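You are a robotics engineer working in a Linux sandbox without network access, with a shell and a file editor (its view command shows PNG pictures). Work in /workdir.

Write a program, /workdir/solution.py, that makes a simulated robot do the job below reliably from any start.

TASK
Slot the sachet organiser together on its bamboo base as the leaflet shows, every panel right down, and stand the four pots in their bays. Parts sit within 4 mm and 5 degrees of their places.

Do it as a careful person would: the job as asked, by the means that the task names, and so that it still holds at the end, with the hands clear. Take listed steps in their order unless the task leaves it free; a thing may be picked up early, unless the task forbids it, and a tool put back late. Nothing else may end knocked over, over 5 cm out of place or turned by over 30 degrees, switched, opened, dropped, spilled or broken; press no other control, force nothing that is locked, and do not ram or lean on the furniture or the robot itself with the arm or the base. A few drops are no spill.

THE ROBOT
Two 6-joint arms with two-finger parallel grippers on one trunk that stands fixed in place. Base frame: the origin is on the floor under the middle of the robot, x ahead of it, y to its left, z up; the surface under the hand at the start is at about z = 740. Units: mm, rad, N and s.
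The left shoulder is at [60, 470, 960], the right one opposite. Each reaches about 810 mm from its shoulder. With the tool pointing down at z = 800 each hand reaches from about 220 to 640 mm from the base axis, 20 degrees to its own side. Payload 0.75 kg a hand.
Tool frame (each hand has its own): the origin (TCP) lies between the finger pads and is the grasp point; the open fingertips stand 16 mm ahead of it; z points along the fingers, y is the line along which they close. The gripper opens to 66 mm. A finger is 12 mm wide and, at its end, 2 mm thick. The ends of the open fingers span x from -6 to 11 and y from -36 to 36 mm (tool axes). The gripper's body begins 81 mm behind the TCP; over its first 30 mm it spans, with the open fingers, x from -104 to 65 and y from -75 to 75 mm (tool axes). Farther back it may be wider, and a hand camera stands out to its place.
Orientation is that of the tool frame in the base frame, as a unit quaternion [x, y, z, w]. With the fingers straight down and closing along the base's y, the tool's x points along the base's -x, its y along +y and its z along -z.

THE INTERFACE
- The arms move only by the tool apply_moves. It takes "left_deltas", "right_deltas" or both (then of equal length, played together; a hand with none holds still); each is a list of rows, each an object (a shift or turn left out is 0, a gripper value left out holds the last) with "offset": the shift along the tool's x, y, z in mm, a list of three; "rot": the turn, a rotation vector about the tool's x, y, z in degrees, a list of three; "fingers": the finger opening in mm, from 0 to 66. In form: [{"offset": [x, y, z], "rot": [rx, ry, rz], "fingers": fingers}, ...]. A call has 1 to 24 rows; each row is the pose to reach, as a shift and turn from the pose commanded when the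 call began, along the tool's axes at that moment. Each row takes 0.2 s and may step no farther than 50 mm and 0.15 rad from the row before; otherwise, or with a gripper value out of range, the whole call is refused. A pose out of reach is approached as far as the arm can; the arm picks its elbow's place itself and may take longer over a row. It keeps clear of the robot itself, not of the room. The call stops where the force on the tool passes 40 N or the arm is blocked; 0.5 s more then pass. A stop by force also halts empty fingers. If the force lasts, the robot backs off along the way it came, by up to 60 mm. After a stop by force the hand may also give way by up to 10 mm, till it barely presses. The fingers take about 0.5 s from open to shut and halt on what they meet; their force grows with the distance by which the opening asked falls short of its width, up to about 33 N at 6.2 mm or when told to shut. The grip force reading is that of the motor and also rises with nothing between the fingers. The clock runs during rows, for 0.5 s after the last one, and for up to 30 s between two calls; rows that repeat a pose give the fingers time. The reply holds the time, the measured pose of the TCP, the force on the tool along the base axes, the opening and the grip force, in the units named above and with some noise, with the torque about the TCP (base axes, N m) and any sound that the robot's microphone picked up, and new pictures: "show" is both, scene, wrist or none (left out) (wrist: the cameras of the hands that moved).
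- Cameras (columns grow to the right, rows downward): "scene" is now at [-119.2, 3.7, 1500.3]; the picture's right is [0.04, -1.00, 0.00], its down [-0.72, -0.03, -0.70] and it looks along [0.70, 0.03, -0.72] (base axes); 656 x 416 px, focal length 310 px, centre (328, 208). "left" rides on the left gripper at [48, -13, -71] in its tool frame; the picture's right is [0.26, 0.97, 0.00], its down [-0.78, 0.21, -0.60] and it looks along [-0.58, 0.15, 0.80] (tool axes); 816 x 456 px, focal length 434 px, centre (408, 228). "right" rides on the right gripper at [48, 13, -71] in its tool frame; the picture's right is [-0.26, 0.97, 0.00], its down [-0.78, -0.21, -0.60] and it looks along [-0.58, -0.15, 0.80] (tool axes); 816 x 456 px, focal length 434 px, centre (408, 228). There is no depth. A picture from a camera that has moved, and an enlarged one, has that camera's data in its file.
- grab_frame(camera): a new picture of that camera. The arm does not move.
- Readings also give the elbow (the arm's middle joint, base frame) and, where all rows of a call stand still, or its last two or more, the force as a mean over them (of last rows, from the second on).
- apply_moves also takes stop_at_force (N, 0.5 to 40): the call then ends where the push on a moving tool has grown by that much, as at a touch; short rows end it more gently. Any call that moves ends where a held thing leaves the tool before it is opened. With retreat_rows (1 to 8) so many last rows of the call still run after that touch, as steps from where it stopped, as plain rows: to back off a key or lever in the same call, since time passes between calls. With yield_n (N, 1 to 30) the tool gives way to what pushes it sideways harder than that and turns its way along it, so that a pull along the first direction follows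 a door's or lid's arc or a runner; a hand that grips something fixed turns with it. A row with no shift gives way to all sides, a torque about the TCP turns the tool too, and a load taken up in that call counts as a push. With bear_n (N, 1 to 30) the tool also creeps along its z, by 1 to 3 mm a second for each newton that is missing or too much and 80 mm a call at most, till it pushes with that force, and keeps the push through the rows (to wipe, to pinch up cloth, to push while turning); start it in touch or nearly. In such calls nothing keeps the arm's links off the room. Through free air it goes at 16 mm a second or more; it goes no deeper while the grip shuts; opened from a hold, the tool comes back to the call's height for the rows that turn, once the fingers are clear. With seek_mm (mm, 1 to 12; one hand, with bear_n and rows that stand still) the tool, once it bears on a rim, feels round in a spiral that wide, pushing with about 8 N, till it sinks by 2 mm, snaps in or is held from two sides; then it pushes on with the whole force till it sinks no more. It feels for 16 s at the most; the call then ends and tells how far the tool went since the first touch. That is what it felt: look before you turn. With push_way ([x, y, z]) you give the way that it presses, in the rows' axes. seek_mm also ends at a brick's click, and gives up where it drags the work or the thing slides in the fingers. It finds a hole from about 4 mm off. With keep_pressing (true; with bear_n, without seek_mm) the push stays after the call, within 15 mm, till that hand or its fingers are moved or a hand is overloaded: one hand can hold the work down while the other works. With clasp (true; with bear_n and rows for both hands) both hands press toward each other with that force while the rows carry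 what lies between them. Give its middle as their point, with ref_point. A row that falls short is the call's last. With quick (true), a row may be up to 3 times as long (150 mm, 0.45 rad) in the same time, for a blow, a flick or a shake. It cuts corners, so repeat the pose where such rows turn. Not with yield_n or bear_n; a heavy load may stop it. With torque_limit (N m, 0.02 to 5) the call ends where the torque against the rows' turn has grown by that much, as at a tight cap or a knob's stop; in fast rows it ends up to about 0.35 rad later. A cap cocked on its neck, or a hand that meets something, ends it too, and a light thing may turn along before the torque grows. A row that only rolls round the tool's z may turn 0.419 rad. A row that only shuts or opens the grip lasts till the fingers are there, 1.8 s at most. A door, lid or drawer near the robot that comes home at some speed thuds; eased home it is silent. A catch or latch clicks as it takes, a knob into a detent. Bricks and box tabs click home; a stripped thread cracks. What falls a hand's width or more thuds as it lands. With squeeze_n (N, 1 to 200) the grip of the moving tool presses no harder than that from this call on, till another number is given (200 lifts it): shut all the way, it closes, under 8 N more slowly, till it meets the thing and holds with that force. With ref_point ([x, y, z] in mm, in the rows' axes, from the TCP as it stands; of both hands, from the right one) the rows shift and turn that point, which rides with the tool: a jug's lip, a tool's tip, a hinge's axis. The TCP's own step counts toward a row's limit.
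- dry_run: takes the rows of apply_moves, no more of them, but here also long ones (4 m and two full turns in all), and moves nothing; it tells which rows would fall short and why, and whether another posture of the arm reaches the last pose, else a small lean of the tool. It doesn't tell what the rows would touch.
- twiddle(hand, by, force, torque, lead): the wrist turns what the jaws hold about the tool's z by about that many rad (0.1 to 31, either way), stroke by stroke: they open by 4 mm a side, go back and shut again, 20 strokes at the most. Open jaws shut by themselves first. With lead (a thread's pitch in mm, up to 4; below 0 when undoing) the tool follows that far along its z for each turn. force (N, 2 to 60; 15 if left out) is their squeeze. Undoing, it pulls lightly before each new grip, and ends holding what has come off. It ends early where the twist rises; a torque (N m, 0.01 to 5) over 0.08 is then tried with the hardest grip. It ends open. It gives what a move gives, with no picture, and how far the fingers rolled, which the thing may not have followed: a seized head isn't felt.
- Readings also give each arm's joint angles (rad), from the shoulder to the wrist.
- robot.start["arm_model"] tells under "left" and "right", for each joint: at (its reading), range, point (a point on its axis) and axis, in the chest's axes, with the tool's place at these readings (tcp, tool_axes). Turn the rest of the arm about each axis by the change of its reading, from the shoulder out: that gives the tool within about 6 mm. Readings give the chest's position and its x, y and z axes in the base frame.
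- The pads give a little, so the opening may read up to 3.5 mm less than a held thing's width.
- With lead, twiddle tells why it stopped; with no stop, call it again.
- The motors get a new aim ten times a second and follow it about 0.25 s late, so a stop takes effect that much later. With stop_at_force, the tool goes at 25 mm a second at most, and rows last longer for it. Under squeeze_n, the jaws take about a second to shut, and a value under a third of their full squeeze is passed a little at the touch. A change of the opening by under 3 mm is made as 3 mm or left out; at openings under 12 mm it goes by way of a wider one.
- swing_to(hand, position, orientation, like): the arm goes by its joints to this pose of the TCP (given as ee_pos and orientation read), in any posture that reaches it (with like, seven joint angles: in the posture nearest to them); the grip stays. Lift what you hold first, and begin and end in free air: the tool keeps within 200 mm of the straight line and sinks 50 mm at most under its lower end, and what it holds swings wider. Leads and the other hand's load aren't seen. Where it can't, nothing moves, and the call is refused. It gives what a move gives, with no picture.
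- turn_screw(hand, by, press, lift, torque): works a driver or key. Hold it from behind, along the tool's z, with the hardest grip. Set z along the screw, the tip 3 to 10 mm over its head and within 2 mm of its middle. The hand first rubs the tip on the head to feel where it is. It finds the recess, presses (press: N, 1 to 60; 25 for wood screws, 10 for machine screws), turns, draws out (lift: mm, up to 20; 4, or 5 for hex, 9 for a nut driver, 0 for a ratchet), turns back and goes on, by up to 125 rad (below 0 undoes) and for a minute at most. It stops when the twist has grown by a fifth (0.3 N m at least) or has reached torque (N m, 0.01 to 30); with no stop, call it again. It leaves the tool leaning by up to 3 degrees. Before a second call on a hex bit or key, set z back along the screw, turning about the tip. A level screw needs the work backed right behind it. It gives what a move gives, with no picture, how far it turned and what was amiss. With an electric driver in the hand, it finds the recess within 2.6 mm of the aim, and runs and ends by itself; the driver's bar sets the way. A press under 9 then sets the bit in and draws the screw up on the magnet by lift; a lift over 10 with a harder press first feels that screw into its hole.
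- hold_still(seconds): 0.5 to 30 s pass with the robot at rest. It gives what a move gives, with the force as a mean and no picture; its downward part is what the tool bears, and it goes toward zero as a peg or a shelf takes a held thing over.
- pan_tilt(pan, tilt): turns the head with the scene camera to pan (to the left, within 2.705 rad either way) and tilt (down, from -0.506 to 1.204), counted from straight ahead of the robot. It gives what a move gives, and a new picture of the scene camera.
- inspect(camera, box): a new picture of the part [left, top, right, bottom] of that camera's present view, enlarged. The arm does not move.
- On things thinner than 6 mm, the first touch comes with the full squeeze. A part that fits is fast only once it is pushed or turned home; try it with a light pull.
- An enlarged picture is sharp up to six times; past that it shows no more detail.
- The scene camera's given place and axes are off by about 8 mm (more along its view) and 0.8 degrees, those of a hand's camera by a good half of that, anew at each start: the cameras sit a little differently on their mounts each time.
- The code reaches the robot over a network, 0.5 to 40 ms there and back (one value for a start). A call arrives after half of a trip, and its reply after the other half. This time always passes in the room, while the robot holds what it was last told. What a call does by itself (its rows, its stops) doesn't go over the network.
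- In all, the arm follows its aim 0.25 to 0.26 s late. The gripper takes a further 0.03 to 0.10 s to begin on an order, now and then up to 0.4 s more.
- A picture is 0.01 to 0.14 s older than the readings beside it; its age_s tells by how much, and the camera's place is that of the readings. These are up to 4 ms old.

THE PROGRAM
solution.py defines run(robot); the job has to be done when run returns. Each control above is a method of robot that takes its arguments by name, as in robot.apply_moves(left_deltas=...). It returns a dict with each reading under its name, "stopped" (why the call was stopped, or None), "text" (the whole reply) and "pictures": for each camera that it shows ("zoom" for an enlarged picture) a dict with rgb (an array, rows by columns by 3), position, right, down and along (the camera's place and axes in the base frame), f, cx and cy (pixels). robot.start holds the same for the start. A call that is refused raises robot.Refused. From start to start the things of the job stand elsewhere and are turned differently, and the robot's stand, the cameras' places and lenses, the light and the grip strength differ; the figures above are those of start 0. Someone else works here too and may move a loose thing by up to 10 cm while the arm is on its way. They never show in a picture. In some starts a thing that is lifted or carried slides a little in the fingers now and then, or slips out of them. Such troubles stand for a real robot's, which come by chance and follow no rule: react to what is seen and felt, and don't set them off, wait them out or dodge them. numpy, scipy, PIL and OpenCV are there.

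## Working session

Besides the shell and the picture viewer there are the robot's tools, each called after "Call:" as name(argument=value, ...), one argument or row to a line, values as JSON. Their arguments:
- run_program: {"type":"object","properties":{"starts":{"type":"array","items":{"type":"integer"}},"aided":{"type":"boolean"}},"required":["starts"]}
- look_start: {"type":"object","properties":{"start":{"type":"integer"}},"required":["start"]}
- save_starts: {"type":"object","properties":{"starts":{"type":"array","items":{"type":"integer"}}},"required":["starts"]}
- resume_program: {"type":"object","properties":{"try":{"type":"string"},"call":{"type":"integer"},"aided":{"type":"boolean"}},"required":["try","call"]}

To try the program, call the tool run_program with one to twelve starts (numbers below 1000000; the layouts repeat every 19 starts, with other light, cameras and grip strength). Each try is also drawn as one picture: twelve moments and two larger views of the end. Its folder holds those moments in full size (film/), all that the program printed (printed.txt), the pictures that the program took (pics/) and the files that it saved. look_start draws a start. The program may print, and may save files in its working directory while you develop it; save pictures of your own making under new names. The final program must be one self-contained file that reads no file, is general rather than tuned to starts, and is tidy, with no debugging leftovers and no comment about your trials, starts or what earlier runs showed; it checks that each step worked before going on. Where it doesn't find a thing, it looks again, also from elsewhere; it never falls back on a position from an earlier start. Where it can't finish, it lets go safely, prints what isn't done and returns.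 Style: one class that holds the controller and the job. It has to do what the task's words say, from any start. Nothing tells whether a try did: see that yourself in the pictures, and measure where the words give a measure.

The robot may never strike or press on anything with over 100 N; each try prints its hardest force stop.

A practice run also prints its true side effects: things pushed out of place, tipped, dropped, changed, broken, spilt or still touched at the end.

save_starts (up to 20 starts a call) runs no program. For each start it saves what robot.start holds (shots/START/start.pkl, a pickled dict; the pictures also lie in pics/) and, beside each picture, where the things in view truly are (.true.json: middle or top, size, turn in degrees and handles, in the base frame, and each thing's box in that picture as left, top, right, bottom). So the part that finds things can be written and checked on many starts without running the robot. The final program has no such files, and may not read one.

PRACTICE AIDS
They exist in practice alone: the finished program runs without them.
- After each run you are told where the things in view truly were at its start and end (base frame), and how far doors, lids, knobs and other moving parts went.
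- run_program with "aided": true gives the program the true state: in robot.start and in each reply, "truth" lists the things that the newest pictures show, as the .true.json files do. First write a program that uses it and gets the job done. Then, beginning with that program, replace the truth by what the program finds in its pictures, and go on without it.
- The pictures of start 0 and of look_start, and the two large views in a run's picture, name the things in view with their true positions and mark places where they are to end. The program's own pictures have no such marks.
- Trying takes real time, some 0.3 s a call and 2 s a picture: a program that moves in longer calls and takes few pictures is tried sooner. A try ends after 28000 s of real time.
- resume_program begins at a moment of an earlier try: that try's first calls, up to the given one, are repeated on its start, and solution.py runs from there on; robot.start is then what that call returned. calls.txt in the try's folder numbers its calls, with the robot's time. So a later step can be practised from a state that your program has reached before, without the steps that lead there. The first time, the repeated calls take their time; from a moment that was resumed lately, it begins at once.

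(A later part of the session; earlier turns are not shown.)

```bash
cd /workdir; cat src/a_head.py src/b_geom.py src/c_shapes.py
```

```text
"""Slots the sachet organiser together on its bamboo base and stands the four pots in their bays.

The program keeps a model of the table and the parts and fits its edges to the pictures. The same
fits calibrate the arms, whose readings are some degrees off. The base is drawn to where both arms
reach it, and every part is aligned over its place by two cameras before it is lowered.
Lengths are in mm, poses are 4 x 4 matrices, and a twist is (shift, rotation vector).
"""
from itertools import product, takewhile
from types import SimpleNamespace

import cv2
import numpy as np
from scipy.optimize import least_squares
from scipy.spatial import ConvexHull
from scipy.spatial.transform import Rotation


class Record(SimpleNamespace):
    """Named fields; two records are the same only if they are one object."""

    __eq__, __ne__, __hash__ = object.__eq__, object.__ne__, object.__hash__


HANDS = ("left", "right")
OTHER = {"left": "right", "right": "left"}
SIDE = {"left": 1, "right": -1}
TABLE_Z = 740.0
TABLE_SIZE = (700.0, 1200.0, 25.0)

# The parts. A panel's x runs along it, y through it and z up from the edge that rests on the base.
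PITCH = 62.0
PANEL = 4.0
BASE_SIZE = (296.0, 168.0, 18.0)
GROOVE = (4.9, 111.0)
TAB = (110.0, 14.0, 3.0)
SLOT = (5.3, 2.4, 4.0)
DIVIDER = Record(length=152.0, front=40.0, back=97.0)
WALL_LENGTH = 276.0
WALLS = {"tall": (92.0, PITCH), "low": (69.0, 0.0), "notched": (46.0, -PITCH)}
NOTCH = (31.0, 22.0, 11.0)
POT = Record(width=55.0, height=118.0, radius=5.0, taper=0.965)
POT_COLOURS = ("yellow", "green", "blue", "red")
DIVIDER_HOLDER = Record(size=(190.0, 130.0, 18.0), pitch=38.0)
WALL_HOLDER = Record(size=(125.0, 290.0, 16.0), depth=12.0, slots={"notched": -40.0, "tall": 0.0, "low": 40.0})

# Colours as (log R/G, log B/G) in neutral light.
CHROMA = {"table": (-0.12, 0.06), "grey": (0.0, -0.01), "bamboo": (0.28, -0.48), "red": (0.8, -0.08),
          "green": (-0.43, -0.35), "blue": (-0.33, 0.56), "yellow": (0.22, -0.8)}

# The gripper's fingers in the tool frame, for the finger on the +y side with its pad at y = 0.
FINGER_EDGES = (((4.5, 0, 16), (-4.5, 0, 16)), ((-4.83, -0.13, 16), (-19.1, 3.87, -24)),
                ((4.83, 1.7, 16), (10.91, 14.94, -14)))
FINGER_HULLS = (((5, 0, 16), (-5, 0, 16), (5, 2, 16), (-5, 2, 16), (-28, 6, -50), (16, 5, -40), (16, 27, -40),
                 (-22, 27, -45)),
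                ((16, 5, -37), (16, 30, -38), (24, 5, -48), (24, 35, -46), (24, 35, -58), (24, 6, -58),
                 (-26, 33, -52), (-28, 6, -50), (14, 8, -78), (14, 38, -78), (-29, 8, -78), (-26, 38, -78)))
HAND_BOXES = (((-36, 24), (-77, 77), (-112, -78)), ((-32, 30), (-36, 36), (-215, -110)),
              ((20, 64), (-28, 28), (-105, -72)), ((-106, -30), (-28, 28), (-140, -90)))
ARM_RADIUS = 32.0

# The arms: the wrist's reach from the shoulder, and the angles by which the joints sag and lag.
FULL_REACH, PLANNED_REACH, EASY_REACH, MIN_REACH = 603.0, 595.0, 560.0, 170.0
SAG_PER_LEVER = np.array([0, 3.9, 3.8, 4.5, 2.2, 0]) * 1e-5
FRICTION = np.array([5, 1.4, 5.5, 2.2, 2.2, 4.5]) * 1e-3
FRICTION_PER_LEVER = np.array([0, 2.3, 1, 1, 1, 0]) * 1e-5
REVERSAL = 2.5e-3
ARM_ERROR_MEAN = np.r_[np.zeros(6), 3.7, 0, -1, np.zeros(9)]
ARM_ERROR_SPREAD = np.r_[np.full(6, 0.03), 0.7, 0.7, 1.5, np.full(3, 0.005), 12, 10, 3, 0.005, 0.005, 0.012]
OPEN = 66.0
FINGERTIP = 16.0
HOVER = 16.0


class Trouble(Exception):
    """A step did not work."""



def pose(x=0.0, y=0.0, z=0.0, yaw=0.0, pitch=0.0, roll=0.0):
    """A pose from a place and turns about z, then y, then x, in degrees."""
    T = np.eye(4)
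    T[:3, :3] = Rotation.from_euler("ZYX", [yaw, pitch, roll], degrees=True).as_matrix()
    T[:3, 3] = x, y, z
    return T


def downward(x=0.0, y=0.0, z=0.0, yaw=0.0, tilt=0.0):
    """A tool pose with the fingers down, tilted toward the heading yaw, and the camera behind them."""
    return pose(x, y, z, yaw, 180 - tilt)


def from_twist(twist):
    T = np.eye(4)
    T[:3, :3] = Rotation.from_rotvec(twist[3:]).as_matrix()
    T[:3, 3] = twist[:3]
    return T


def to_twist(T):
    return np.r_[T[:3, 3], Rotation.from_matrix(T[:3, :3]).as_rotvec()]


def inverse(T):
    out = np.eye(4)
    out[:3, :3] = T[:3, :3].T
    out[:3, 3] = -T[:3, :3].T @ T[:3, 3]
    return out


def transform(T, points):
    return np.asarray(points, float) @ T[:3, :3].T + T[:3, 3]


def shifted(T, shift):
    """The pose T moved along the world's axes."""
    out = T.copy()
    out[:3, 3] += shift
    return out


def between(A, B, share):
    """The pose that lies this share of the way from A to B."""
    return A @ from_twist(share * to_twist(inverse(A) @ B))


def heading(T):
    return np.degrees(np.arctan2(T[1, 0], T[0, 0]))


def spread(x=0.0, y=0.0, z=0.0, roll=0.0, pitch=0.0, yaw=0.0):
    """Twists of one standard deviation, as columns; angles in degrees."""
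    sigma = np.r_[x, y, z, np.radians([roll, pitch, yaw])]
    return np.diag(sigma)[:, sigma > 0]


def rectangle(length, width, radius=0.0, centre=(0.0, 0.0)):
    """An anticlockwise outline, with rounded corners if a radius is given."""
    points = []
    for k, (sx, sy) in enumerate(((1, 1), (-1, 1), (-1, -1), (1, -1))):
        for a in np.radians(90 * k + np.linspace(0, 90, 7 if radius else 1)):
            points.append((sx * (length / 2 - radius) + radius * np.cos(a),
                           sy * (width / 2 - radius) + radius * np.sin(a)))
    return np.array(points) + centre

def hinge(axis, angle, point=np.zeros(3)):
    """A turn about an axis through a point."""
    K = np.array([[0, -axis[2], axis[1]], [axis[2], 0, -axis[0]], [-axis[1], axis[0], 0]])
    T = np.eye(4)
    T[:3, :3] += np.sin(angle) * K + (1 - np.cos(angle)) * K @ K
    T[:3, 3] = point - T[:3, :3] @ point
    return T


def angle_about(axis, a, b):
    """The turn about the axis that takes direction a toward direction b."""
    return np.arctan2(np.linalg.det([axis, a, b]), a @ b - (a @ axis) * (b @ axis))



class Organiser:
    """The controller and the job."""

    def __init__(self, robot):
        self.robot = robot
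        self.random = np.random.default_rng(0)
        self.reading = {}
        self.head = self.new_camera("scene", None)
        self.hands = {name: self.new_hand(name) for name in HANDS}
        self.left, self.right = self.hands.values()
        self.take_reading(robot.start)
        self.things = []
        self.table = self.node("table", pose(600, 0, TABLE_Z), None, self.block_shape(TABLE_SIZE, "table"))
        grooves = [rectangle(*GROOVE, 0, (k * PITCH, 0)) for k in range(-2, 3)]
        self.base = self.board("base", BASE_SIZE, "bamboo", grooves)
        self.divider_holder = self.board("divider holder", DIVIDER_HOLDER.size, "grey")
        self.wall_holder = self.board("wall holder", WALL_HOLDER.size, "grey")
        self.dividers = [self.node("divider", pose(k * DIVIDER_HOLDER.pitch, yaw=90), self.divider_holder,
                                   self.divider_shape()) for k in range(2, -3, -1)]
        self.walls = [self.node(kind + " wall", pose(WALL_HOLDER.slots[kind], 0, -WALL_HOLDER.depth, 90),
                                self.wall_holder, self.wall_shape(kind)) for kind in WALLS]
        self.pots = [self.node(colour + " pot", pose(z=TABLE_Z), None, self.pot_shape(colour))
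                     for colour in POT_COLOURS]
        self.parts = [*self.dividers, *self.walls, *self.pots]

    def board(self, name, size, colour, grooves=()):
        return self.node(name, pose(z=TABLE_Z + size[2], yaw=-90), None, self.block_shape(size, colour, grooves))

    # ------------------------------------------------------------------ shapes

    @staticmethod
    def edge(a, b, inner, outer, marking=False, step=1.0):
        """Samples of the edge from a to b between two faces with the given normals."""
        a, b = np.array(a, float), np.array(b, float)
        length = np.linalg.norm(b - a)
        count = max(1, int((length - 1.6) / step))
        along = 0.5 + (np.arange(count) - (count - 1) / 2) * step / length
        row = np.r_[(b - a) / length, inner, outer, marking]
        return np.c_[a + along[:, None] * (b - a), np.tile(row, (count, 1))]

    def rim(self, outline, z, up, marking=False, shortest=3.0):
        """The edges round a flat face whose material lies on the left of the outline."""
        edges = []
        for a, b in zip(outline, np.roll(outline, -1, axis=0)):
            d = b - a
            if np.hypot(*d) >= shortest:
                side = np.array([d[1], -d[0], 0]) / np.hypot(*d)
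                edges.append(self.edge([*a, z], [*b, z], [0, 0, up], side, marking))
        return edges

    def posts(self, outline, low, high, taper=1.0):
        """The upright edges of a prism whose foot is smaller by the factor taper."""
        d = np.roll(outline, -1, axis=0) - outline
        side = np.c_[d[:, 1], -d[:, 0], np.zeros(len(d))] / np.hypot(*d.T)[:, None]
        return [self.edge([*p * taper, low], [*p, high], side[k - 1], side[k]) for k, p in enumerate(outline)]

    @staticmethod
    def prism(outline, low, high, edges, colour, frame=np.eye(4)):
        """A shape: its edge samples, and a raster of its outline to tell what it hides."""
        corner = outline.min(axis=0)
        raster = np.zeros((np.ptp(outline, axis=0)[::-1] * 2 + 2).astype(int), np.uint8)
        cv2.fillPoly(raster, [np.round((outline - corner) * 2).astype(np.int32)], 1)
        e, R = np.vstack(edges), frame[:3, :3]
        corners = np.vstack([np.c_[outline, np.full(len(outline), z)] for z in (low, high)])
        return Record(points=transform(frame, e[:, :3]), tangent=e[:, 3:6] @ R.T, inner=e[:, 6:9] @ R.T,
                      outer=e[:, 9:12] @ R.T, marking=e[:, 12] > 0, colour=colour, frame=frame, raster=raster,
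                      low=np.r_[corner, low], high=np.r_[outline.max(axis=0), high],
                      corners=transform(frame, corners))

    def panel_shape(self, outline):
        outline = np.array(outline, float)
        edges = self.rim(outline, PANEL / 2, 1) + self.rim(outline, -PANEL / 2, -1)
        return self.prism(outline, -PANEL / 2, PANEL / 2, edges, "black", pose(roll=90))

    @staticmethod
    def divider_top(x):
        return DIVIDER.front + (DIVIDER.back - DIVIDER.front) * (x / DIVIDER.length + 0.5)

    def divider_shape(self):
        end, tab, depth, cut = DIVIDER.length / 2, TAB[0] / 2, TAB[1], TAB[2]
        half, flare, mouth = SLOT[0] / 2, SLOT[1], SLOT[2]
        top = self.divider_top
        outline = [(-end, 0), (-tab, 0), (-tab, cut - depth), (cut - tab, -depth), (tab - cut, -depth),
                   (tab, cut - depth), (tab, 0), (end, 0), (end, top(end))]
        for height, x in WALLS.values():
            floor = height / 2 - 0.5
            outline += [(x + half + flare, top(x + half + flare)), (x + half, top(x + half) - mouth),
                        (x + half, floor), (x - half, floor),
                        (x - half, top(x - half) - mouth), (x - half - flare, top(x - half - flare))]
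        return self.panel_shape(outline + [(-end, top(-end))])

    def wall_shape(self, kind):
        end, height = WALL_LENGTH / 2, WALLS[kind][0]
        half, flare, mouth = SLOT[0] / 2, SLOT[1], SLOT[2]
        outline = [(-end, 0)]
        for x in np.arange(-2, 3) * PITCH:
            outline += [(x - half - flare, 0), (x - half, mouth), (x - half, height / 2 + 0.5),
                        (x + half, height / 2 + 0.5), (x + half, mouth), (x + half + flare, 0)]
        outline += [(end, 0), (end, height)]
        if kind == "notched":
            width, depth, radius = NOTCH
            for x in np.arange(1.5, -2, -1) * PITCH:
                round_end = rectangle(width, 2 * depth, radius, (x, height))[:13:-1]
                outline += [(x + width / 2, height), *round_end, (x - width / 2, height)]
        return self.panel_shape(outline + [(-end, height)])

    def block_shape(self, size, colour, grooves=()):
        """A board whose origin is the middle of its top."""
        outline = rectangle(*size[:2])
        edges = self.rim(outline, 0, 1, marking=colour != "grey")
        if colour != "table":
            edges += self.posts(outline, -size[2], 0) + self.rim(outline, -size[2], -1)
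        for groove in grooves:
            edges += self.rim(groove[::-1], 0, 1, marking=True)
        return self.prism(outline, -size[2], 0, edges, colour)

    def pot_shape(self, colour):
        outline = rectangle(POT.width, POT.width, POT.radius)
        edges = self.rim(outline, POT.height, 1) + self.rim(outline * POT.taper, 0, -1)
        edges += self.posts(outline, 4, POT.height - 2, POT.taper)
        return self.prism(outline, 0, POT.height, edges, colour)

    def finger_shape(self, side):
        """The outline of a fingertip as the hand's own camera sees it."""
        tip, inner, outer = np.array(FINGER_EDGES) * [1, side, 1]
        pad = [0, -side, 0]
        edges = [self.edge(*tip, pad, [0, 0, 1], True), self.edge(*inner, pad, [-1, 0, 0], True),
                 self.edge(*outer, [1, 0, 0], [0, side, 0], True)]
        return self.prism(rectangle(1, 1), 0, 0, edges, "black")

    # ------------------------------------------------------------------ the scene graph

    @staticmethod
    def node(name, T=np.eye(4), parent=None, shape=None):
        return Record(name=name, T=T.copy(), parent=parent, shape=shape)

    def place_of(self, node):
        return node.T if node.parent is None else self.place_of(node.parent) @ node.T

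    def attach(self, node, parent):
        """Makes a node ride on another one from where it now is."""
        T = self.place_of(node)
        node.parent, node.T = parent, T if parent is None else inverse(self.place_of(parent)) @ T

    def family(self, root):
        """The root and the parts that ride on it."""
        return [root] + [part for part in self.parts if part.parent is root]

    def outline_of(self, things):
        """Points along the things' edges, in the world."""
        return np.vstack([np.empty((0, 3))] + [transform(self.place_of(thing), thing.shape.points[::3])
                                               for thing in things])

    @staticmethod
    def rides_on(node, ancestor):
        while node is not None and node is not ancestor:
            node = node.parent
        return node is not None
```

```bash
cd /workdir; cat src/d_fit.py src/e_arm.py
```

```text
    # ------------------------------------------------------------------ fitting the model to pictures

    def as_view(self, picture, camera):
        rgb = cv2.GaussianBlur(np.asarray(picture["rgb"], np.float32), (0, 0), 0.7)
        view = Record(rgb=rgb, camera=camera, f=picture["f"], centre=np.array([picture["cx"], picture["cy"]]),
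                      size=np.array(rgb.shape[1::-1]), extra=[])
        view.robot_depth = self.robot_depth(view)
        return view

    @staticmethod
    def camera_pose(picture):
        T = np.eye(4)
        T[:3, :3] = Rotation.from_matrix(np.array([picture[k] for k in ("right", "down", "along")]).T).as_matrix()
        T[:3, 3] = picture["position"]
        return T

    def project(self, view, points):
        """Pixels and depths of points in the world."""
        p = transform(inverse(self.place_of(view.camera)), points)
        depth = np.maximum(p[..., 2], 1.0)
        return view.centre + view.f * p[..., :2] / depth[..., None], depth

    def hidden_by(self, thing, eye, points):
        """Which of the points the thing hides from the eye."""
        shape = thing.shape
        to_local = inverse(self.place_of(thing) @ shape.frame)
        start, ray = transform(to_local, points), (eye - points) @ to_local[:3, :3].T
        ray = ray / np.linalg.norm(ray, axis=1)[:, None] + 1e-9
        a, b = (shape.low + 0.1 - start) / ray, (shape.high - 0.1 - start) / ray
        enter, leave = np.maximum(np.minimum(a, b).max(axis=1), 1.2), np.maximum(a, b).min(axis=1)
        hidden = leave > enter
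        if hidden.any():
            t = enter[hidden, None] + np.linspace(0.1, 0.9, 5) * (leave - enter)[hidden, None]
            cell = (start[hidden, None, :2] + t[..., None] * ray[hidden, None, :2] - shape.low[:2]) * 2 + 0.5
            hidden[hidden] = shape.raster[cell[..., 1].astype(int), cell[..., 0].astype(int)].sum(axis=1) > 1
        return hidden

    def visible_edges(self, view, thing):
        """The thing's edge samples that the view shows, with their outward normals in the picture."""
        shape, T = thing.shape, self.place_of(thing)
        eye = self.place_of(view.camera)[:3, 3]
        ray = shape.points - transform(inverse(T), eye)
        ray /= np.linalg.norm(ray, axis=1)[:, None]
        inner, outer = -(ray * shape.inner).sum(axis=1), -(ray * shape.outer).sum(axis=1)
        outline = (inner > 0) != (outer > 0)
        crease = (np.minimum(inner, outer) > 0.03) & (shape.colour == "black")
        points = transform(T, shape.points)
        pixel, depth = self.project(view, points)
        keep = np.where(shape.marking, inner > 0, outline | crease) & (depth > 20)
        keep &= ((pixel > 4) & (pixel < view.size - 4)).all(axis=1)
        tangent = self.project(view, points + shape.tangent @ T[:3, :3].T)[0] - pixel
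        scale = np.linalg.norm(tangent, axis=1) + 1e-9
        stride = np.maximum(1, np.round(5 / scale)).astype(int)
        index = np.flatnonzero(keep & (np.arange(len(keep)) % stride == 0) & (scale > 0.15 * view.f / depth))
        if thing.name != "finger":
            cell = pixel[index].astype(int)
            index = index[depth[index] < view.robot_depth[cell[:, 1], cell[:, 0]]]
            for other in self.things:
                if len(index) and (other is not thing or shape.colour == "black"):
                    index = index[~self.hidden_by(other, eye, points[index])]
        tangent = tangent[index] / scale[index, None]
        normal = np.c_[tangent[:, 1], -tangent[:, 0]]
        away = np.where((inner[index] > outer[index])[:, None] | shape.marking[index, None],
                        shape.outer[index], shape.inner[index])
        facing = np.where((inner[index] > outer[index])[:, None] | shape.marking[index, None],
                          shape.inner[index], shape.outer[index])
        off_face = away - facing * (away * facing).sum(axis=1)[:, None]
        outward = self.project(view, points[index] + off_face @ T[:3, :3].T)[0] - pixel[index]
        normal *= np.sign((normal * outward).sum(axis=1))[:, None]
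        return Record(thing=thing, view=view, points=points[index], pixel=pixel[index], depth=depth[index],
                      normal=normal, crease=~(outline | shape.marking)[index])

    @staticmethod
    def chroma(rgb):
        rgb = rgb + 8.0
        return np.log(np.stack([rgb[..., 0], rgb[..., 2]], axis=-1) / rgb[..., 1:2])

    def likeness(self, rgb, colour):
        """A measure that falls by about 1 or more across an outline from a thing of that colour."""
        if colour == "black":
            return -2.0 * np.log(rgb.mean(axis=-1) + 12)
        if colour == "bamboo":
            return (rgb[..., 0] - rgb[..., 2]) / 25
        chroma = self.chroma(rgb)
        if colour == "grey":
            return (chroma[..., 0] - chroma[..., 1]) / 0.15
        if colour == "table":
            return (chroma[..., 1] - chroma[..., 0]) / 0.3 + 2.0 * np.log(rgb.mean(axis=-1) + 12)
        return -np.linalg.norm(chroma - 1.5 * np.array(CHROMA[colour]), axis=-1) / 0.25

    def find_edges(self, edges, reach, count=5):
        """For each sample, the likeliest edges in the picture along its normal: offsets and weights."""
        steps = np.arange(-reach - 4, reach + 5)
        line = edges.pixel[:, None] + steps[:, None] * edges.normal[:, None] - 0.5
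        profile = 0
        for side in (-1.5, 0, 1.5):
            at = (line + side * edges.normal[:, None, ::-1] * [1, -1]).astype(np.float32)
            profile = profile + cv2.remap(edges.view.rgb, at, None, cv2.INTER_LINEAR,
                                          borderMode=cv2.BORDER_REPLICATE) / 3
        slope = np.linalg.norm(profile[:, 2:] - profile[:, :-2], axis=-1)[:, 2:-2]
        before, here, after = slope[:, :-2], slope[:, 1:-1], slope[:, 2:]
        like = self.likeness(profile, edges.thing.shape.colour)
        fall = like[:, 2:-6] - like[:, 6:-2]
        if edges.thing.shape.colour == "black":
            sense = np.clip(np.abs(fall), 0, 1) * np.where(edges.crease[:, None] | (fall < 0), 0.5, 1)
        else:
            sense = np.clip(fall, 0, 1)
        weight = sense * here ** 2 / (here ** 2 + 12 ** 2) * ((here > before) & (here >= after))
        offset = steps[4:-4] + 0.5 * (before - after) / np.minimum(before - 2 * here + after, -1e-6)
        best = np.argsort(-weight * (1 - 0.3 * np.abs(steps[4:-4]) / reach), axis=1)[:, :count]
        return np.take_along_axis(offset, best, 1), np.take_along_axis(weight, best, 1)

    def edge_jacobian(self, edges, free):
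        """How far each sample moves along its normal, in pixels, for each free twist."""
        view = edges.view
        R = self.place_of(view.camera)[:3, :3]
        inward = -((edges.pixel - view.centre) * edges.normal).sum(axis=1)
        gradient = np.c_[view.f * edges.normal, inward] / edges.depth[:, None] @ R.T
        blocks = []
        for node, basis in free:
            sign = self.rides_on(edges.thing, node) - self.rides_on(view.camera, node)
            T = self.place_of(node)
            moment = np.cross(edges.points - T[:3, 3], gradient)
            blocks.append(sign * np.c_[gradient @ T[:3, :3], moment @ T[:3, :3]] @ basis)
        return np.hstack(blocks)

    @staticmethod
    def settle_edges(jacobian, offset, weight, noise, share, guesses, total, widths):
        """Moves each guess to the nearest edges through narrowing windows; returns the best one."""
        unit = np.eye(len(total))
        for width in widths:
            variance = noise ** 2 + width ** 2
            gap = offset - (guesses @ jacobian.T)[..., None]
            pull = weight * np.exp(-0.5 * gap ** 2 / variance[:, None])
            found = pull.sum(axis=2)
            target = (pull * gap).sum(axis=2) / (found + 1e-9)
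            w = share * found / (found + 0.12) / variance
            information = (jacobian.T * w[:, None, :]) @ jacobian + unit
            score = (share * np.log1p(found / 0.12)).sum(axis=1) - 0.5 * ((guesses + total) ** 2).sum(axis=1)
            force = (w * target) @ jacobian - guesses - total
            guesses = guesses + np.linalg.solve(information, force[..., None])[..., 0]
        best = np.argmax(score)
        return guesses[best], information[best], score[best]

    def fit(self, views, things, free, guesses=24):
        """Moves the free nodes, each within its spread, until the things' edges lie on the pictures' edges.

        Returns for each thing the share and number of its samples that found an edge, and for
        each free node the covariance of its twist.
        """
        ends = np.cumsum([0] + [basis.shape[1] for _, basis in free])
        total, information, result = np.zeros(ends[-1]), np.eye(ends[-1]), Record(seen={}, cov={}, score=0.0)
        for turn in range(3):
            groups = [self.visible_edges(view, thing) for view in views for thing in things + view.extra]
            groups = [g for g in groups if len(g.depth) > 3]
            if not groups:
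                break
            for g in groups:
                g.jacobian = self.edge_jacobian(g, free)
                g.doubt = np.linalg.norm(g.jacobian, axis=1) * (1, 0.15, 0.04)[turn]
                g.offset, g.weight = self.find_edges(g, int(np.clip(3 * g.doubt.max(), 6, 110)))
                g.noise = np.hypot(0.55, 0.12 * g.view.f / g.depth)
                g.share = np.full(len(g.depth), min(1, 50 / len(g.depth)))
            jacobian, doubt, *data = (np.concatenate([getattr(g, key) for g in groups])
                                      for key in ("jacobian", "doubt", "offset", "weight", "noise", "share"))
            starts = self.random.normal(size=((guesses, guesses // 3 + 1, 1)[turn], ends[-1])) * (1, 0.15, 0)[turn]
            starts[0] = 0
            widths = [doubt * k for k in (0.5, 0.35, 0.25, 0.15, 0.1, 0.05, 0.02, 0, 0, 0)]
            step, information, result.score = self.settle_edges(jacobian, *data, starts, total, widths)
            total += step
            for (node, basis), a, b in zip(free, ends, ends[1:]):
                node.T = node.T @ from_twist(basis @ step[a:b])
            for g in groups:
                gap = np.abs(g.offset - (g.jacobian @ step)[:, None])
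                g.found = ((gap < 2 * g.noise[:, None]) & (g.weight > 0.15)).any(axis=1)
        result.groups = groups
        for thing in things + [thing for view in views for thing in view.extra]:
            found = np.concatenate([[]] + [g.found[~g.crease] for g in groups if g.thing is thing])
            result.seen[thing] = Record(share=found.mean() if len(found) else 0.0, count=len(found))
        covariance = np.linalg.inv(information)
        for (node, basis), a, b in zip(free, ends, ends[1:]):
            result.cov[node] = basis @ covariance[a:b, a:b] @ basis.T
        return result


    def robot_depth(self, view):
        """For each pixel, the depth beyond which the robot's own hands and arms hide things."""
        depth = np.full(view.size[::-1], 1e9, np.float32)
        hulls = []
        for hand in self.hands.values():
            tool = self.place_of(hand.tool)
            for side, part in product((1, -1), FINGER_HULLS):
                hulls.append(transform(tool, (np.array(part) + [0, hand.gap / 2, 0]) * [1, side, 1]))
            if view.camera is not hand.camera:
                hulls += [transform(tool, list(product(*box))) for box in HAND_BOXES]
                cube = ARM_RADIUS * np.array(list(product((-1, 1), repeat=3)))
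                hulls += [np.vstack([a + cube, b + cube]) for a, b in zip(hand.links, hand.links[1:])]
        for hull in hulls:
            pixel, distance = self.project(view, hull)
            if distance.max() > 1:
                mask = np.zeros(depth.shape, np.uint8)
                outline = cv2.convexHull(np.clip(pixel, -3e4, 3e4).astype(np.int32))
                cv2.fillConvexPoly(mask, outline, 1)
                cv2.polylines(mask, [outline], True, 1, 9)
                depth[mask > 0] = np.minimum(depth[mask > 0], distance.mean())
        return depth

    # ------------------------------------------------------------------ kinematics

    def new_hand(self, name):
        start = self.robot.start
        model = start["arm_model"][name]
        moving = [k for k, (low, high) in enumerate(model["range"]) if high > low]
        chest, home = pose(*start["chest position"]), pose(*model["tcp"])
        home[:3, :3] = Rotation.from_matrix(np.array(model["tool_axes"]).T).as_matrix()
        axes = np.array(model["axis"])[moving]
        tool = self.node("tool")
        hand = Record(name=name, moving=moving, at=np.array(model["at"])[moving], home=chest @ home,
                      limits=np.array(model["range"])[moving], points=transform(chest, model["point"])[moving],
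                      axes=axes / np.linalg.norm(axes, axis=1)[:, None], tool=tool,
                      camera=self.new_camera(name, tool), held=None, correction=np.eye(4),
                      command=None, push=np.zeros(6), lag=np.zeros(6))
        read = pose(*start[name + "_ee_pos"])
        read[:3, :3] = Rotation.from_quat(start[name + "_orientation"]).as_matrix()
        hand.camera.T = inverse(read) @ hand.camera.T
        hand.wrist = transform(inverse(hand.home), hand.points[4])
        self.set_errors(hand, ARM_ERROR_MEAN)
        return hand

    @staticmethod
    def set_errors(hand, errors):
        """Takes an arm's calibration: its joints' zeros, its tool's offset and its mount's offset."""
        shoulder = pose(*hand.points[1])
        hand.zero, hand.tip = errors[:6], from_twist(errors[6:12])
        hand.mount = shoulder @ from_twist(errors[12:]) @ inverse(shoulder)
        hand.shoulder = hand.points[1] + errors[12:15]

    @staticmethod
    def forward(hand, q):
        """The nominal tool pose at joint angles q, with the joints' places and axes."""
        T, points, axes = np.eye(4), [], []
        for axis, point, angle in zip(hand.axes, hand.points, q - hand.at):
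            points.append(transform(T, point))
            axes.append(T[:3, :3] @ axis)
            T = T @ hinge(axis, angle, point)
        return T @ hand.home, np.array(points), np.array(axes)

    def jacobian(self, hand, q):
        T, points, axes = self.forward(hand, q)
        return np.vstack([np.cross(axes, T[:3, 3] - points).T, axes.T])

    def tool_at(self, hand, q):
        """Where the tool truly is when the joints read q."""
        return hand.correction @ hand.mount @ self.forward(hand, q + hand.zero)[0] @ hand.tip

    def joints_for(self, hand, T, reach=FULL_REACH):
        """The joint readings that truly put the tool at T, or None if it is out of reach."""
        T = inverse(hand.correction @ hand.mount) @ T @ inverse(hand.tip)
        a, (_, shoulder, elbow, _, home_wrist, _) = hand.axes, hand.points
        wrist = transform(T, hand.wrist) - shoulder
        upper, lower = elbow - shoulder, home_wrist - elbow
        if not MIN_REACH < np.linalg.norm(wrist) < reach:
            return None
        bend = (wrist @ wrist - upper @ upper - lower @ lower) / (2 * np.linalg.norm(upper) * np.linalg.norm(lower))
        turn = np.zeros(6)
        turn[0] = angle_about(a[0], home_wrist - shoulder, wrist)
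        home_bend = angle_about(a[2], upper, lower)
        turn[2] = np.sign(home_bend) * np.arccos(bend) - home_bend
        waist, forearm = hinge(a[0], turn[0])[:3, :3], hinge(a[2], turn[2])[:3, :3]
        turn[1] = angle_about(a[1], upper + forearm @ lower, waist.T @ wrist)
        rest = (waist @ hinge(a[1], turn[1])[:3, :3] @ forearm).T @ T[:3, :3] @ hand.home[:3, :3].T
        home_bend = angle_about(a[4], a[3], a[5])
        turn[4] = np.sign(home_bend) * np.arccos(np.clip(a[3] @ rest @ a[5], -1, 1)) - home_bend
        pitch = hinge(a[4], turn[4])[:3, :3]
        turn[3] = angle_about(a[3], pitch @ a[5], rest @ a[5])
        turn[5] = angle_about(a[5], a[4], (hinge(a[3], turn[3])[:3, :3] @ pitch).T @ rest @ a[4])
        q = (hand.at + turn - hand.zero + np.pi) % (2 * np.pi) - np.pi
        inside = ((q > hand.limits[:, 0] + 0.06) & (q < hand.limits[:, 1] - 0.06)).all()
        return q if inside and q[4] > 0.2 else None

    def take_reading(self, reply):
        reply = self.reading = {**self.reading, "stopped": None, **reply}
        for name, hand in self.hands.items():
            q = np.array(reply[name + "_joint angles"])[hand.moving]
            miss = np.array(reply[name + "_ee_pos"]) - self.forward(hand, q)[0][:3, 3]
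            slope = self.jacobian(hand, q)[:3]
            hand.q = q + slope.T @ np.linalg.solve(slope @ slope.T + 100 ** 2 * np.eye(3), miss)
            hand.gap = reply[name + "_finger_gap"]
            hand.tool.T = self.tool_at(hand, hand.q)
            hand.links = self.forward(hand, hand.q)[1][[1, 2, 4]]

    # ------------------------------------------------------------------ moving an arm

    def command_for(self, hand, q):
        """The pose to command so that the joints, which sag and lag, come to read q."""
        lever = self.jacobian(hand, q)[2]
        friction = FRICTION + FRICTION_PER_LEVER * np.abs(lever)
        return self.forward(hand, q + SAG_PER_LEVER * lever + friction * hand.lag + hand.push)[0]

    @staticmethod
    def relax(hand):
        """Lets the next move begin where the arm is, without the push that it may have had."""
        hand.aim, hand.lag, hand.push = hand.q, np.zeros(6), np.zeros(6)

    def take_command(self, hand):
        """Makes the arm's commanded pose known again, by commanding the pose that it holds."""
        self.relax(hand)
        T = self.command_for(hand, hand.q)
        self.take_reading(self.robot.swing_to(hand=hand.name, position=T[:3, 3].tolist(),
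                                              orientation=Rotation.from_matrix(T[:3, :3]).as_quat().tolist()))
        hand.command, hand.aim = T, hand.q

    def drive(self, hand, path, fingers=None):
        """Leads the joints through a path, one entry a row."""
        commands = []
        for q in path:
            hand.lag = np.clip(hand.lag + (q - hand.aim) / REVERSAL, -1, 1)
            hand.aim = q
            commands.append(self.command_for(hand, q))
        for first in range(0, len(commands), 24):
            rows = []
            for T in commands[first:first + 24]:
                twist = to_twist(inverse(hand.command) @ T)
                rows.append({"offset": twist[:3].tolist(), "rot": np.degrees(twist[3:]).tolist()})
                if fingers is not None:
                    rows[-1]["fingers"] = float(fingers)
            self.take_reading(self.robot.apply_moves(**{hand.name + "_deltas": rows}))
            hand.command = T
            stopped = self.reading["stopped"]
            if stopped:
                self.take_command(hand)
                raise Trouble(f"the {hand.name} arm was stopped: {stopped}")

    def follow(self, hand, corners, pace, fingers=None):
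        """Drives along straight joint moves between the corners, at most pace mm a row, easing in and out."""
        path = np.vstack([np.linspace(a, b, 8, endpoint=False) for a, b in zip(corners, corners[1:])] + corners[-1:])
        poses = [self.forward(hand, q)[0] for q in path]
        steps = np.array([to_twist(inverse(A) @ B) for A, B in zip(poses, poses[1:])])
        length = np.maximum(np.linalg.norm(steps[:, :3], axis=1), 330 * np.linalg.norm(steps[:, 3:], axis=1))
        length = np.r_[0, np.cumsum(length + 1e-6)]
        count = int(length[-1] / pace) + 3
        speed = np.minimum(3, np.minimum(np.arange(count) + 1, count - np.arange(count)))
        at = np.cumsum(speed) / speed.sum() * length[-1]
        self.drive(hand, np.array([np.interp(at, length, joint) for joint in path.T]).T, fingers)

    def reachable(self, hand, T):
        q = self.joints_for(hand, T)
        if q is None:
            raise Trouble(f"the {hand.name} hand cannot reach {T[:3, 3].round()}")
        return q

    def glide(self, hand, *poses, pace=8.0, fingers=None):
        """Moves the tool along straight lines through the poses."""
        poses = [self.tool_at(hand, hand.aim), *poses]
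        corners = [self.reachable(hand, between(A, B, share))
                   for A, B in zip(poses, poses[1:]) for share in (0.25, 0.5, 0.75, 1)]
        self.follow(hand, [hand.aim] + corners, pace, fingers)

    def settle(self, hand, T, tolerance=(3, 2, 3), points=((0, 0, 0),), tries=4):
        """Brings the tool to T in free air, until points that ride on it are within the tolerance.

        The tolerance holds along the fingers' pads, across them and upward. A joint that is asked for a
        tiny step sticks and then jumps too far. So the wrist is left as it is when nearly right, and
        the arm's joints make up for it by creeping.
        """
        goal, across = self.reachable(hand, T), T[:3, 1]
        scale = np.array([np.cross(across, [0, 0, 1]), across, [0, 0, 1]]).T / tolerance
        for _ in range(tries):
            levers = np.array(points) @ hand.tool.T[:3, :3].T
            misses = transform(T, points) - hand.tool.T[:3, 3] - levers
            step = goal - hand.q
            if np.linalg.norm(misses @ scale, axis=1).max() < 1 and np.abs(step[3:]).max() < 0.014:
                break
            step[3:] *= np.abs(step[3:]) > 0.0055
            slope = self.jacobian(hand, hand.q)
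            slope = slope[:3] + np.cross(slope[3:].T, levers.mean(axis=0)).T
            step[:3] = np.linalg.solve(slope[:, :3], misses.mean(axis=0) - slope[:, 3:] @ step[3:])
            hand.aim, hand.lag = hand.q, np.zeros(6)
            self.drive(hand, [hand.q + step] * (3 if np.abs(step).max() > 2 * REVERSAL else 6))
            hand.push = np.clip(hand.push + 0.5 * (hand.aim - hand.q), -0.012, 0.012)
        self.relax(hand)

    def set_fingers(self, hand, opening):
        self.drive(hand, [hand.aim] * 4, opening)
```

```bash
cd /workdir; cat src/f_look.py src/g_path.py
```

```text
    # ------------------------------------------------------------------ looking

    def new_camera(self, name, parent):
        picture = self.robot.start["pictures"][name]
        camera = self.node(name, self.camera_pose(picture), parent)
        camera.lens = Record(camera=camera, f=picture["f"], centre=np.array([picture["cx"], picture["cy"]]),
                             size=np.array(np.shape(picture["rgb"])[1::-1]))
        return camera

    def snap(self, camera, points=None, margin=25.0):
        """A new view from a camera, enlarged round the points if some are given."""
        if points is None:
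            self.take_reading(self.robot.grab_frame(camera=camera.name))
            return self.as_view(self.reading["pictures"][camera.name], camera)
        lens = camera.lens
        pixel, depth = self.project(lens, points)
        extent = np.ptp(pixel, axis=0) + 2 * margin * lens.f / depth.min()
        size = lens.size * np.clip((extent / lens.size).max(), 1 / 6, 1)
        corner = np.clip((pixel.min(axis=0) + pixel.max(axis=0) - size) / 2, 0, lens.size - size)
        self.take_reading(self.robot.inspect(camera=camera.name, box=[int(v) for v in (*corner, *corner + size)]))
        return self.as_view(self.reading["pictures"]["zoom"], camera)

    def colour_maps(self, view):
        """For each colour, how much of each pixel's neighbourhood has it; the light is judged by the table."""
        chroma, light = self.chroma(view.rgb), view.rgb.mean(axis=2)
        spots = np.array(list(product(range(-250, 100, 15), range(-450, 450, 15), [0])))
        column, row = np.clip(self.project(view, transform(self.table.T, spots))[0], 0, view.size - 1).astype(int).T
        bright = light[row, column] > 0.7 * np.percentile(light[row, column], 75)
        row, column = row[bright], column[bright]
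        bare = np.argsort(chroma[row, column] @ [1, -1])[len(row) // 20:len(row) // 2]
        chroma += CHROMA["table"] - np.median(chroma[row[bare], column[bare]], axis=0)
        light /= np.median(light[row[bare], column[bare]])
        distances = [np.linalg.norm(chroma - np.clip(chroma @ hue / np.dot(hue, hue), 0.75, 1.8)[..., None] * hue,
                                    axis=2) for hue in CHROMA.values()]
        masks = {name: np.argmin(distances, axis=0) == k for k, name in enumerate(CHROMA)}
        masks["black"] = (masks["grey"] | masks["table"]) * np.clip((0.85 - light) / 0.2, 0, 1)
        masks["table"] &= light > 0.5
        return {name: cv2.GaussianBlur(mask.astype(np.float32), (0, 0), 1.2) for name, mask in masks.items()}

    def template(self, thing):
        """Points in a thing's frame, with the colour that the picture should show there, and their weight."""
        def ring(size):
            outline = np.c_[rectangle(*size), np.full(4, TABLE_Z - thing.T[2, 3])]
            return np.linspace(outline, np.roll(outline, 1, axis=0), 12, endpoint=False).reshape(-1, 3)

        if thing is self.table:
            rings = [ring(np.array(TABLE_SIZE[:2]) + margin) for margin in (-30, 30)]
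            return [(points[points[:, 0] < 0], "table", weight) for points, weight in zip(rings, (1, -1))]
        family, back = self.family(thing), inverse(thing.T)
        whole = transform(back, self.outline_of(family))
        middle, extent = np.r_[0, 0, whole[:, 2].mean()], np.abs(whole[:, :2]).max(axis=0)
        groups = [(ring(2.08 * extent + 20), "table", 0.7)]
        for colour in sorted({member.shape.colour for member in family}):
            points = transform(back, self.outline_of([m for m in family if m.shape.colour == colour]))
            points = points[np.linspace(0, len(points) - 1, 60).astype(int)]
            if colour != "black":
                points = middle + (points - middle) * np.r_[0.97 - 4 / extent, 0.9]
            groups.append((points, colour, 1.0))
        return groups

    def candidates(self, view, thing, count=3):
        """The places where the picture looks most like the thing, the likeliest first."""
        maps, template = self.colour_maps(view), self.template(thing)

        def rate(places, yaws):
            rows = []
            for yaw in yaws:
                score = 0
                for points, colour, weight in template:
                    world = transform(pose(z=thing.T[2, 3], yaw=yaw), points) + (places @ np.eye(2, 3))[:, None]
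                    pixel = self.project(view, world)[0].astype(np.float32) - 0.5
                    score = score + weight * cv2.remap(maps[colour], pixel, None, cv2.INTER_LINEAR).mean(axis=1)
                rows.append(np.c_[places, np.full(len(places), yaw), score])
            return np.vstack(rows)

        turn = 15 if thing is self.table else 45 if thing in self.pots else 60
        span = np.array([250, 250]) if thing is self.table else np.array(TABLE_SIZE[:2]) / 2 - 20
        places = transform(self.table.T, list(product(*(np.arange(-s, s, 14) for s in span), [0])))[:, :2]
        for other in self.things:
            if other.parent is None and other is not thing:
                places = places[self.distance_to(other.T, other.shape, places) > 20]
        rated, found = rate(places, heading(thing.T) + np.arange(-turn, turn, 10)), []
        for _ in range(count):
            best = rated[np.argmax(rated[:, 3])]
            rated = rated[np.linalg.norm(rated[:, :2] - best[:2], axis=1) > 40]
            fine = rate(best[:2] + np.mgrid[-15:16:3, -15:16:3].reshape(2, -1).T, best[2] + np.arange(-24, 25, 3))
            found.append(fine[np.argmax(fine[:, 3])])
        return [pose(x, y, thing.T[2, 3], yaw) for x, y, yaw, _ in sorted(found, key=lambda f: -f[3])]

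    @staticmethod
    def distance_to(T, shape, points):
        """How far points lie, seen from above, from the footprint of a board or pot placed at T."""
        local = (points[:, :2] - T[:2, 3]) @ T[:2, :2]
        return np.linalg.norm(np.maximum(np.abs(local) - shape.high[:2], 0), axis=1)

    @staticmethod
    def confirmed(result, things, share=0.6):
        """Whether enough of the things' edges were found where the model has them."""
        seen = [result.seen[thing] for thing in things]
        count = sum(s.count for s in seen)
        return count >= 30 and sum(s.share * s.count for s in seen) > share * count

    def find(self, thing):
        """Searches the table for a thing that stands on it; returns the close view that confirms it, or None."""
        before, family = thing.T, self.family(thing)
        for T in self.candidates(self.snap(self.head), thing):
            thing.T = T
            view = self.snap(self.head, self.outline_of(family))
            fits = []
            for yaw in (0, 22, -22, 45) if thing in self.pots else (0,):
                thing.T = T @ pose(yaw=yaw)
                fits.append((self.fit([view], family, [(thing, spread(6, 6, yaw=6 if yaw else 3))], 50), thing.T))
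            result, thing.T = max(fits, key=lambda fit: fit[0].score)
            if self.confirmed(result, family, 0.5):
                self.things += [member for member in family if member not in self.things]
                return view
        thing.T = before
        return None

    def survey(self):
        """Finds the table and all on it, and calibrates the head's camera by them."""
        roots = [self.base, self.divider_holder, self.wall_holder, *self.pots]
        for pan, tilt in ((0.08, 0.82), (0.25, 0.75), (-0.1, 0.9)):
            self.take_reading(self.robot.pan_tilt(pan=pan, tilt=tilt))
            picture = self.reading["pictures"]["scene"]
            self.head.T, self.things = self.camera_pose(picture), []
            wide = self.as_view(picture, self.head)
            self.table.T = self.candidates(wide, self.table, 1)[0]
            self.fit([wide], [self.table], [(self.table, spread(20, 20, yaw=2)),
                                            (self.head, spread(5, 5, 12, 0.6, 0.6, 0.6))])
            views = {}
            for root in roots + roots:
                view = None if root in views else self.find(root)
                if view:
                    views[root] = view
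                    free = [(thing, spread(2, 2, yaw=1)) for thing in [self.table, *views]]
                    self.fit([wide, *views.values()], [self.table, *self.things],
                             free + [(self.head, spread(2, 2, 4, 0.2, 0.2, 0.2))], 3)
            if len(views) == len(roots):
                return
        raise Trouble("cannot find the " + ", ".join(root.name for root in roots if root not in views))

    # ------------------------------------------------------------------ calibrating an arm

    def viewpoint(self, hand, target, yaw, tilt, height):
        """A tool pose at this height from which the hand's camera sees the target just beyond the fingertips."""
        T = downward(z=height, yaw=yaw, tilt=tilt)
        camera = T @ hand.camera.T
        ray = camera[:3, :3] @ [0, -0.2, 1]
        offset = target - camera[:3, 3]
        return self.within_reach(hand, shifted(T, offset - ray * offset[2] / ray[2]))

    def within_reach(self, hand, T):
        """The pose, drawn toward the shoulder if the arm would have to stretch for it."""
        wrist = transform(T, hand.wrist) - hand.shoulder
        room = np.sqrt(max(EASY_REACH ** 2 - wrist[2] ** 2, 0)) / np.linalg.norm(wrist[:2])
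        return shifted(T, np.r_[wrist[:2] * min(room - 1, 0), 0])

    def calibrate_camera(self, hand):
        """Finds where the camera sits on the hand from the outline of the fingers."""
        views = []
        for opening in (24, OPEN):
            self.set_fingers(hand, opening)
            views.append(self.snap(hand.camera))
            views[-1].extra = [self.node("finger", pose(y=side * hand.gap / 2), hand.tool, self.finger_shape(side))
                               for side in (1, -1)]
        before = hand.camera.T
        result = self.fit(views, [], [(hand.camera, spread(3.5, 3.5, 5, 0.3, 0.3, 0.3))], 100)
        if not self.confirmed(result, list(result.seen), 0.7):
            hand.camera.T = before
        return hand.camera.T is not before

    def calibrate(self, hand, holder):
        """Finds the errors of an arm's readings from pictures of the things in several postures."""
        sightings, camera_known = [], False
        for thing, swing, tilt in ((self.base, 0, 20), (self.base, 35, 10), (self.base, -35, 25), (self.base, 10, 0),
                                   (holder, 25, 0), (holder, -25, 25), (holder, -60, 10)):
            target = thing.T[:3, 3]
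            yaw = np.degrees(np.arctan2(*(target - hand.shoulder)[1::-1])) + swing * SIDE[hand.name]
            self.travel(hand, self.viewpoint(hand, target, yaw, tilt, TABLE_Z + 235))
            camera_known = camera_known or self.calibrate_camera(hand)
            doubt = spread(5, 5, 3, 1.2, 1.2, 1.2) if len(sightings) > 1 else spread(12, 12, 4, 2, 2, 2.5)
            result = self.fit([self.snap(hand.camera)], [self.table, *self.things], [(hand.tool, doubt)], 150)
            if camera_known and self.confirmed(result, [self.table, *self.things], 0.65):
                noise = result.cov[hand.tool] + spread(0.5, 0.5, 0.5, 0.08, 0.08, 0.08) ** 2
                sightings.append((hand.q, inverse(hand.tool.T), np.linalg.inv(np.linalg.cholesky(noise))))
                self.explain(hand, sightings)
        if len(sightings) < 3:
            raise Trouble(f"the {hand.name} hand's camera does not show the parts")

    def explain(self, hand, sightings):
        """Sets the arm's errors to those that best explain where its tool was seen."""
        def residuals(scaled):
            self.set_errors(hand, ARM_ERROR_MEAN + ARM_ERROR_SPREAD * scaled)
            return np.concatenate([scaled] + [weight @ to_twist(back @ self.tool_at(hand, q))
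                                              for q, back, weight in sightings])

        residuals(least_squares(residuals, np.zeros(18), loss="soft_l1", f_scale=2.0, max_nfev=15).x)
        hand.tool.T = self.tool_at(hand, hand.q)

    # ------------------------------------------------------------------ keeping clear

    @staticmethod
    def hand_hulls(opening, held=None):
        """The fingers and the body of a hand, and what it holds, as convex sets of points in the tool's frame."""
        hulls = [(np.array(part) + [0, opening / 2, 0]) * [1, side, 1] for part in FINGER_HULLS for side in (1, -1)]
        hulls += [np.array(list(product(*box)), float) for box in HAND_BOXES]
        return hulls + [transform(held.T, held.shape.corners)] if held else hulls

    @staticmethod
    def clearance(hulls, poses, obstacles):
        """For each pose, the least distance from the hulls to the table and the obstacles' points, up to 40."""
        faces = [ConvexHull(hull).equations for hull in hulls]
        rooms = []
        for T in poses:
            points = transform(inverse(T), obstacles)
            rooms.append(min(40, transform(T, np.vstack(hulls))[:, 2].min() - TABLE_Z))
            for hull, face in zip(hulls, faces):
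                near = points[((points > hull.min(axis=0) - 40) & (points < hull.max(axis=0) + 40)).all(axis=1)]
                if len(near):
                    rooms[-1] = min(rooms[-1], (near @ face[:, :3].T + face[:, 3]).max(axis=1).min())
        return np.array(rooms)

    def obstacles(self, hand):
        """Points on all that the hand must not touch: the things, and the other hand."""
        other = self.hands[OTHER[hand.name]]
        corners = transform(other.tool.T, np.vstack(self.hand_hulls(other.gap)))
        things = [thing for thing in self.things if thing is not hand.held]
        return np.vstack([self.outline_of(things), corners, np.linspace(*other.links[1:], 12)])

    def lift(self, hand, least=0):
        """Raises a hand straight up by at least so much, and till it is clear of the things or at its reach."""
        self.relax(hand)
        poses = [shifted(hand.tool.T, [0, 0, rise]) for rise in range(0, 150, 5)]
        poses = list(takewhile(lambda T: self.joints_for(hand, T) is not None, poses))
        rooms = self.clearance(self.hand_hulls(hand.gap, hand.held), poses, self.obstacles(hand))
        clear = [T for T, room in zip(poses, rooms) if room > 12 and T[2, 3] > hand.tool.T[2, 3] + least - 1]
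        if poses:
            self.glide(hand, clear[0] if clear else poses[-1], pace=6)

    def travel(self, hand, T, fingers=None):
        """Takes the tool and what it holds to T, as high over the things on the way as is needed."""
        hand.correction = np.eye(4)
        start, goal = self.tool_at(hand, hand.aim), self.reachable(hand, T)
        if np.abs(goal - hand.aim).max() < 0.03 and not hand.held:
            return
        hulls, obstacles = self.hand_hulls(max(hand.gap, fingers or 0), hand.held), self.obstacles(hand)
        at_ends, routes = self.clearance(hulls, [start, T], obstacles), []
        for rise in (None, 0, 30, 60, 90, 130, 170):
            corners = [hand.aim, goal]
            if rise is not None:
                level = min(start[2, 3], T[2, 3]) + rise + 30
                above = [shifted(end, [0, 0, max(level - end[2, 3], 0)]) for end in (start, T)]
                vias = [self.joints_for(hand, self.within_reach(hand, end)) for end in above]
                corners[1:1] = [q for q in vias if q is not None]
            poses = [self.tool_at(hand, q) for a, b in zip(corners, corners[1:])
                     for q in np.linspace(a, b, 3 + int(np.abs(b - a).max() / 0.04))]
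            way = np.linalg.norm(np.array(poses)[:, None, :2, 3] - [start[:2, 3], T[:2, 3]], axis=2)
            wanted = np.minimum((at_ends + 0.3 * way).min(axis=1), 28) - 3
            rooms = self.clearance(hulls, poses, obstacles)
            routes.append(Record(spare=(rooms - wanted).min(), room=rooms.min(), corners=corners))
            if routes[-1].spare >= 0:
                break
        route = max(routes, key=lambda route: route.spare)
        if route.room < min(*at_ends - 3, 6):
            raise Trouble(f"the {hand.name} hand finds no free way")
        self.follow(hand, route.corners, 24 if hand.held else 36, fingers)

    def park(self, hand):
        """Takes a hand out of the other's way and out of the head's view."""
        self.travel(hand, downward(290, SIDE[hand.name] * 560, TABLE_Z + 380))
```

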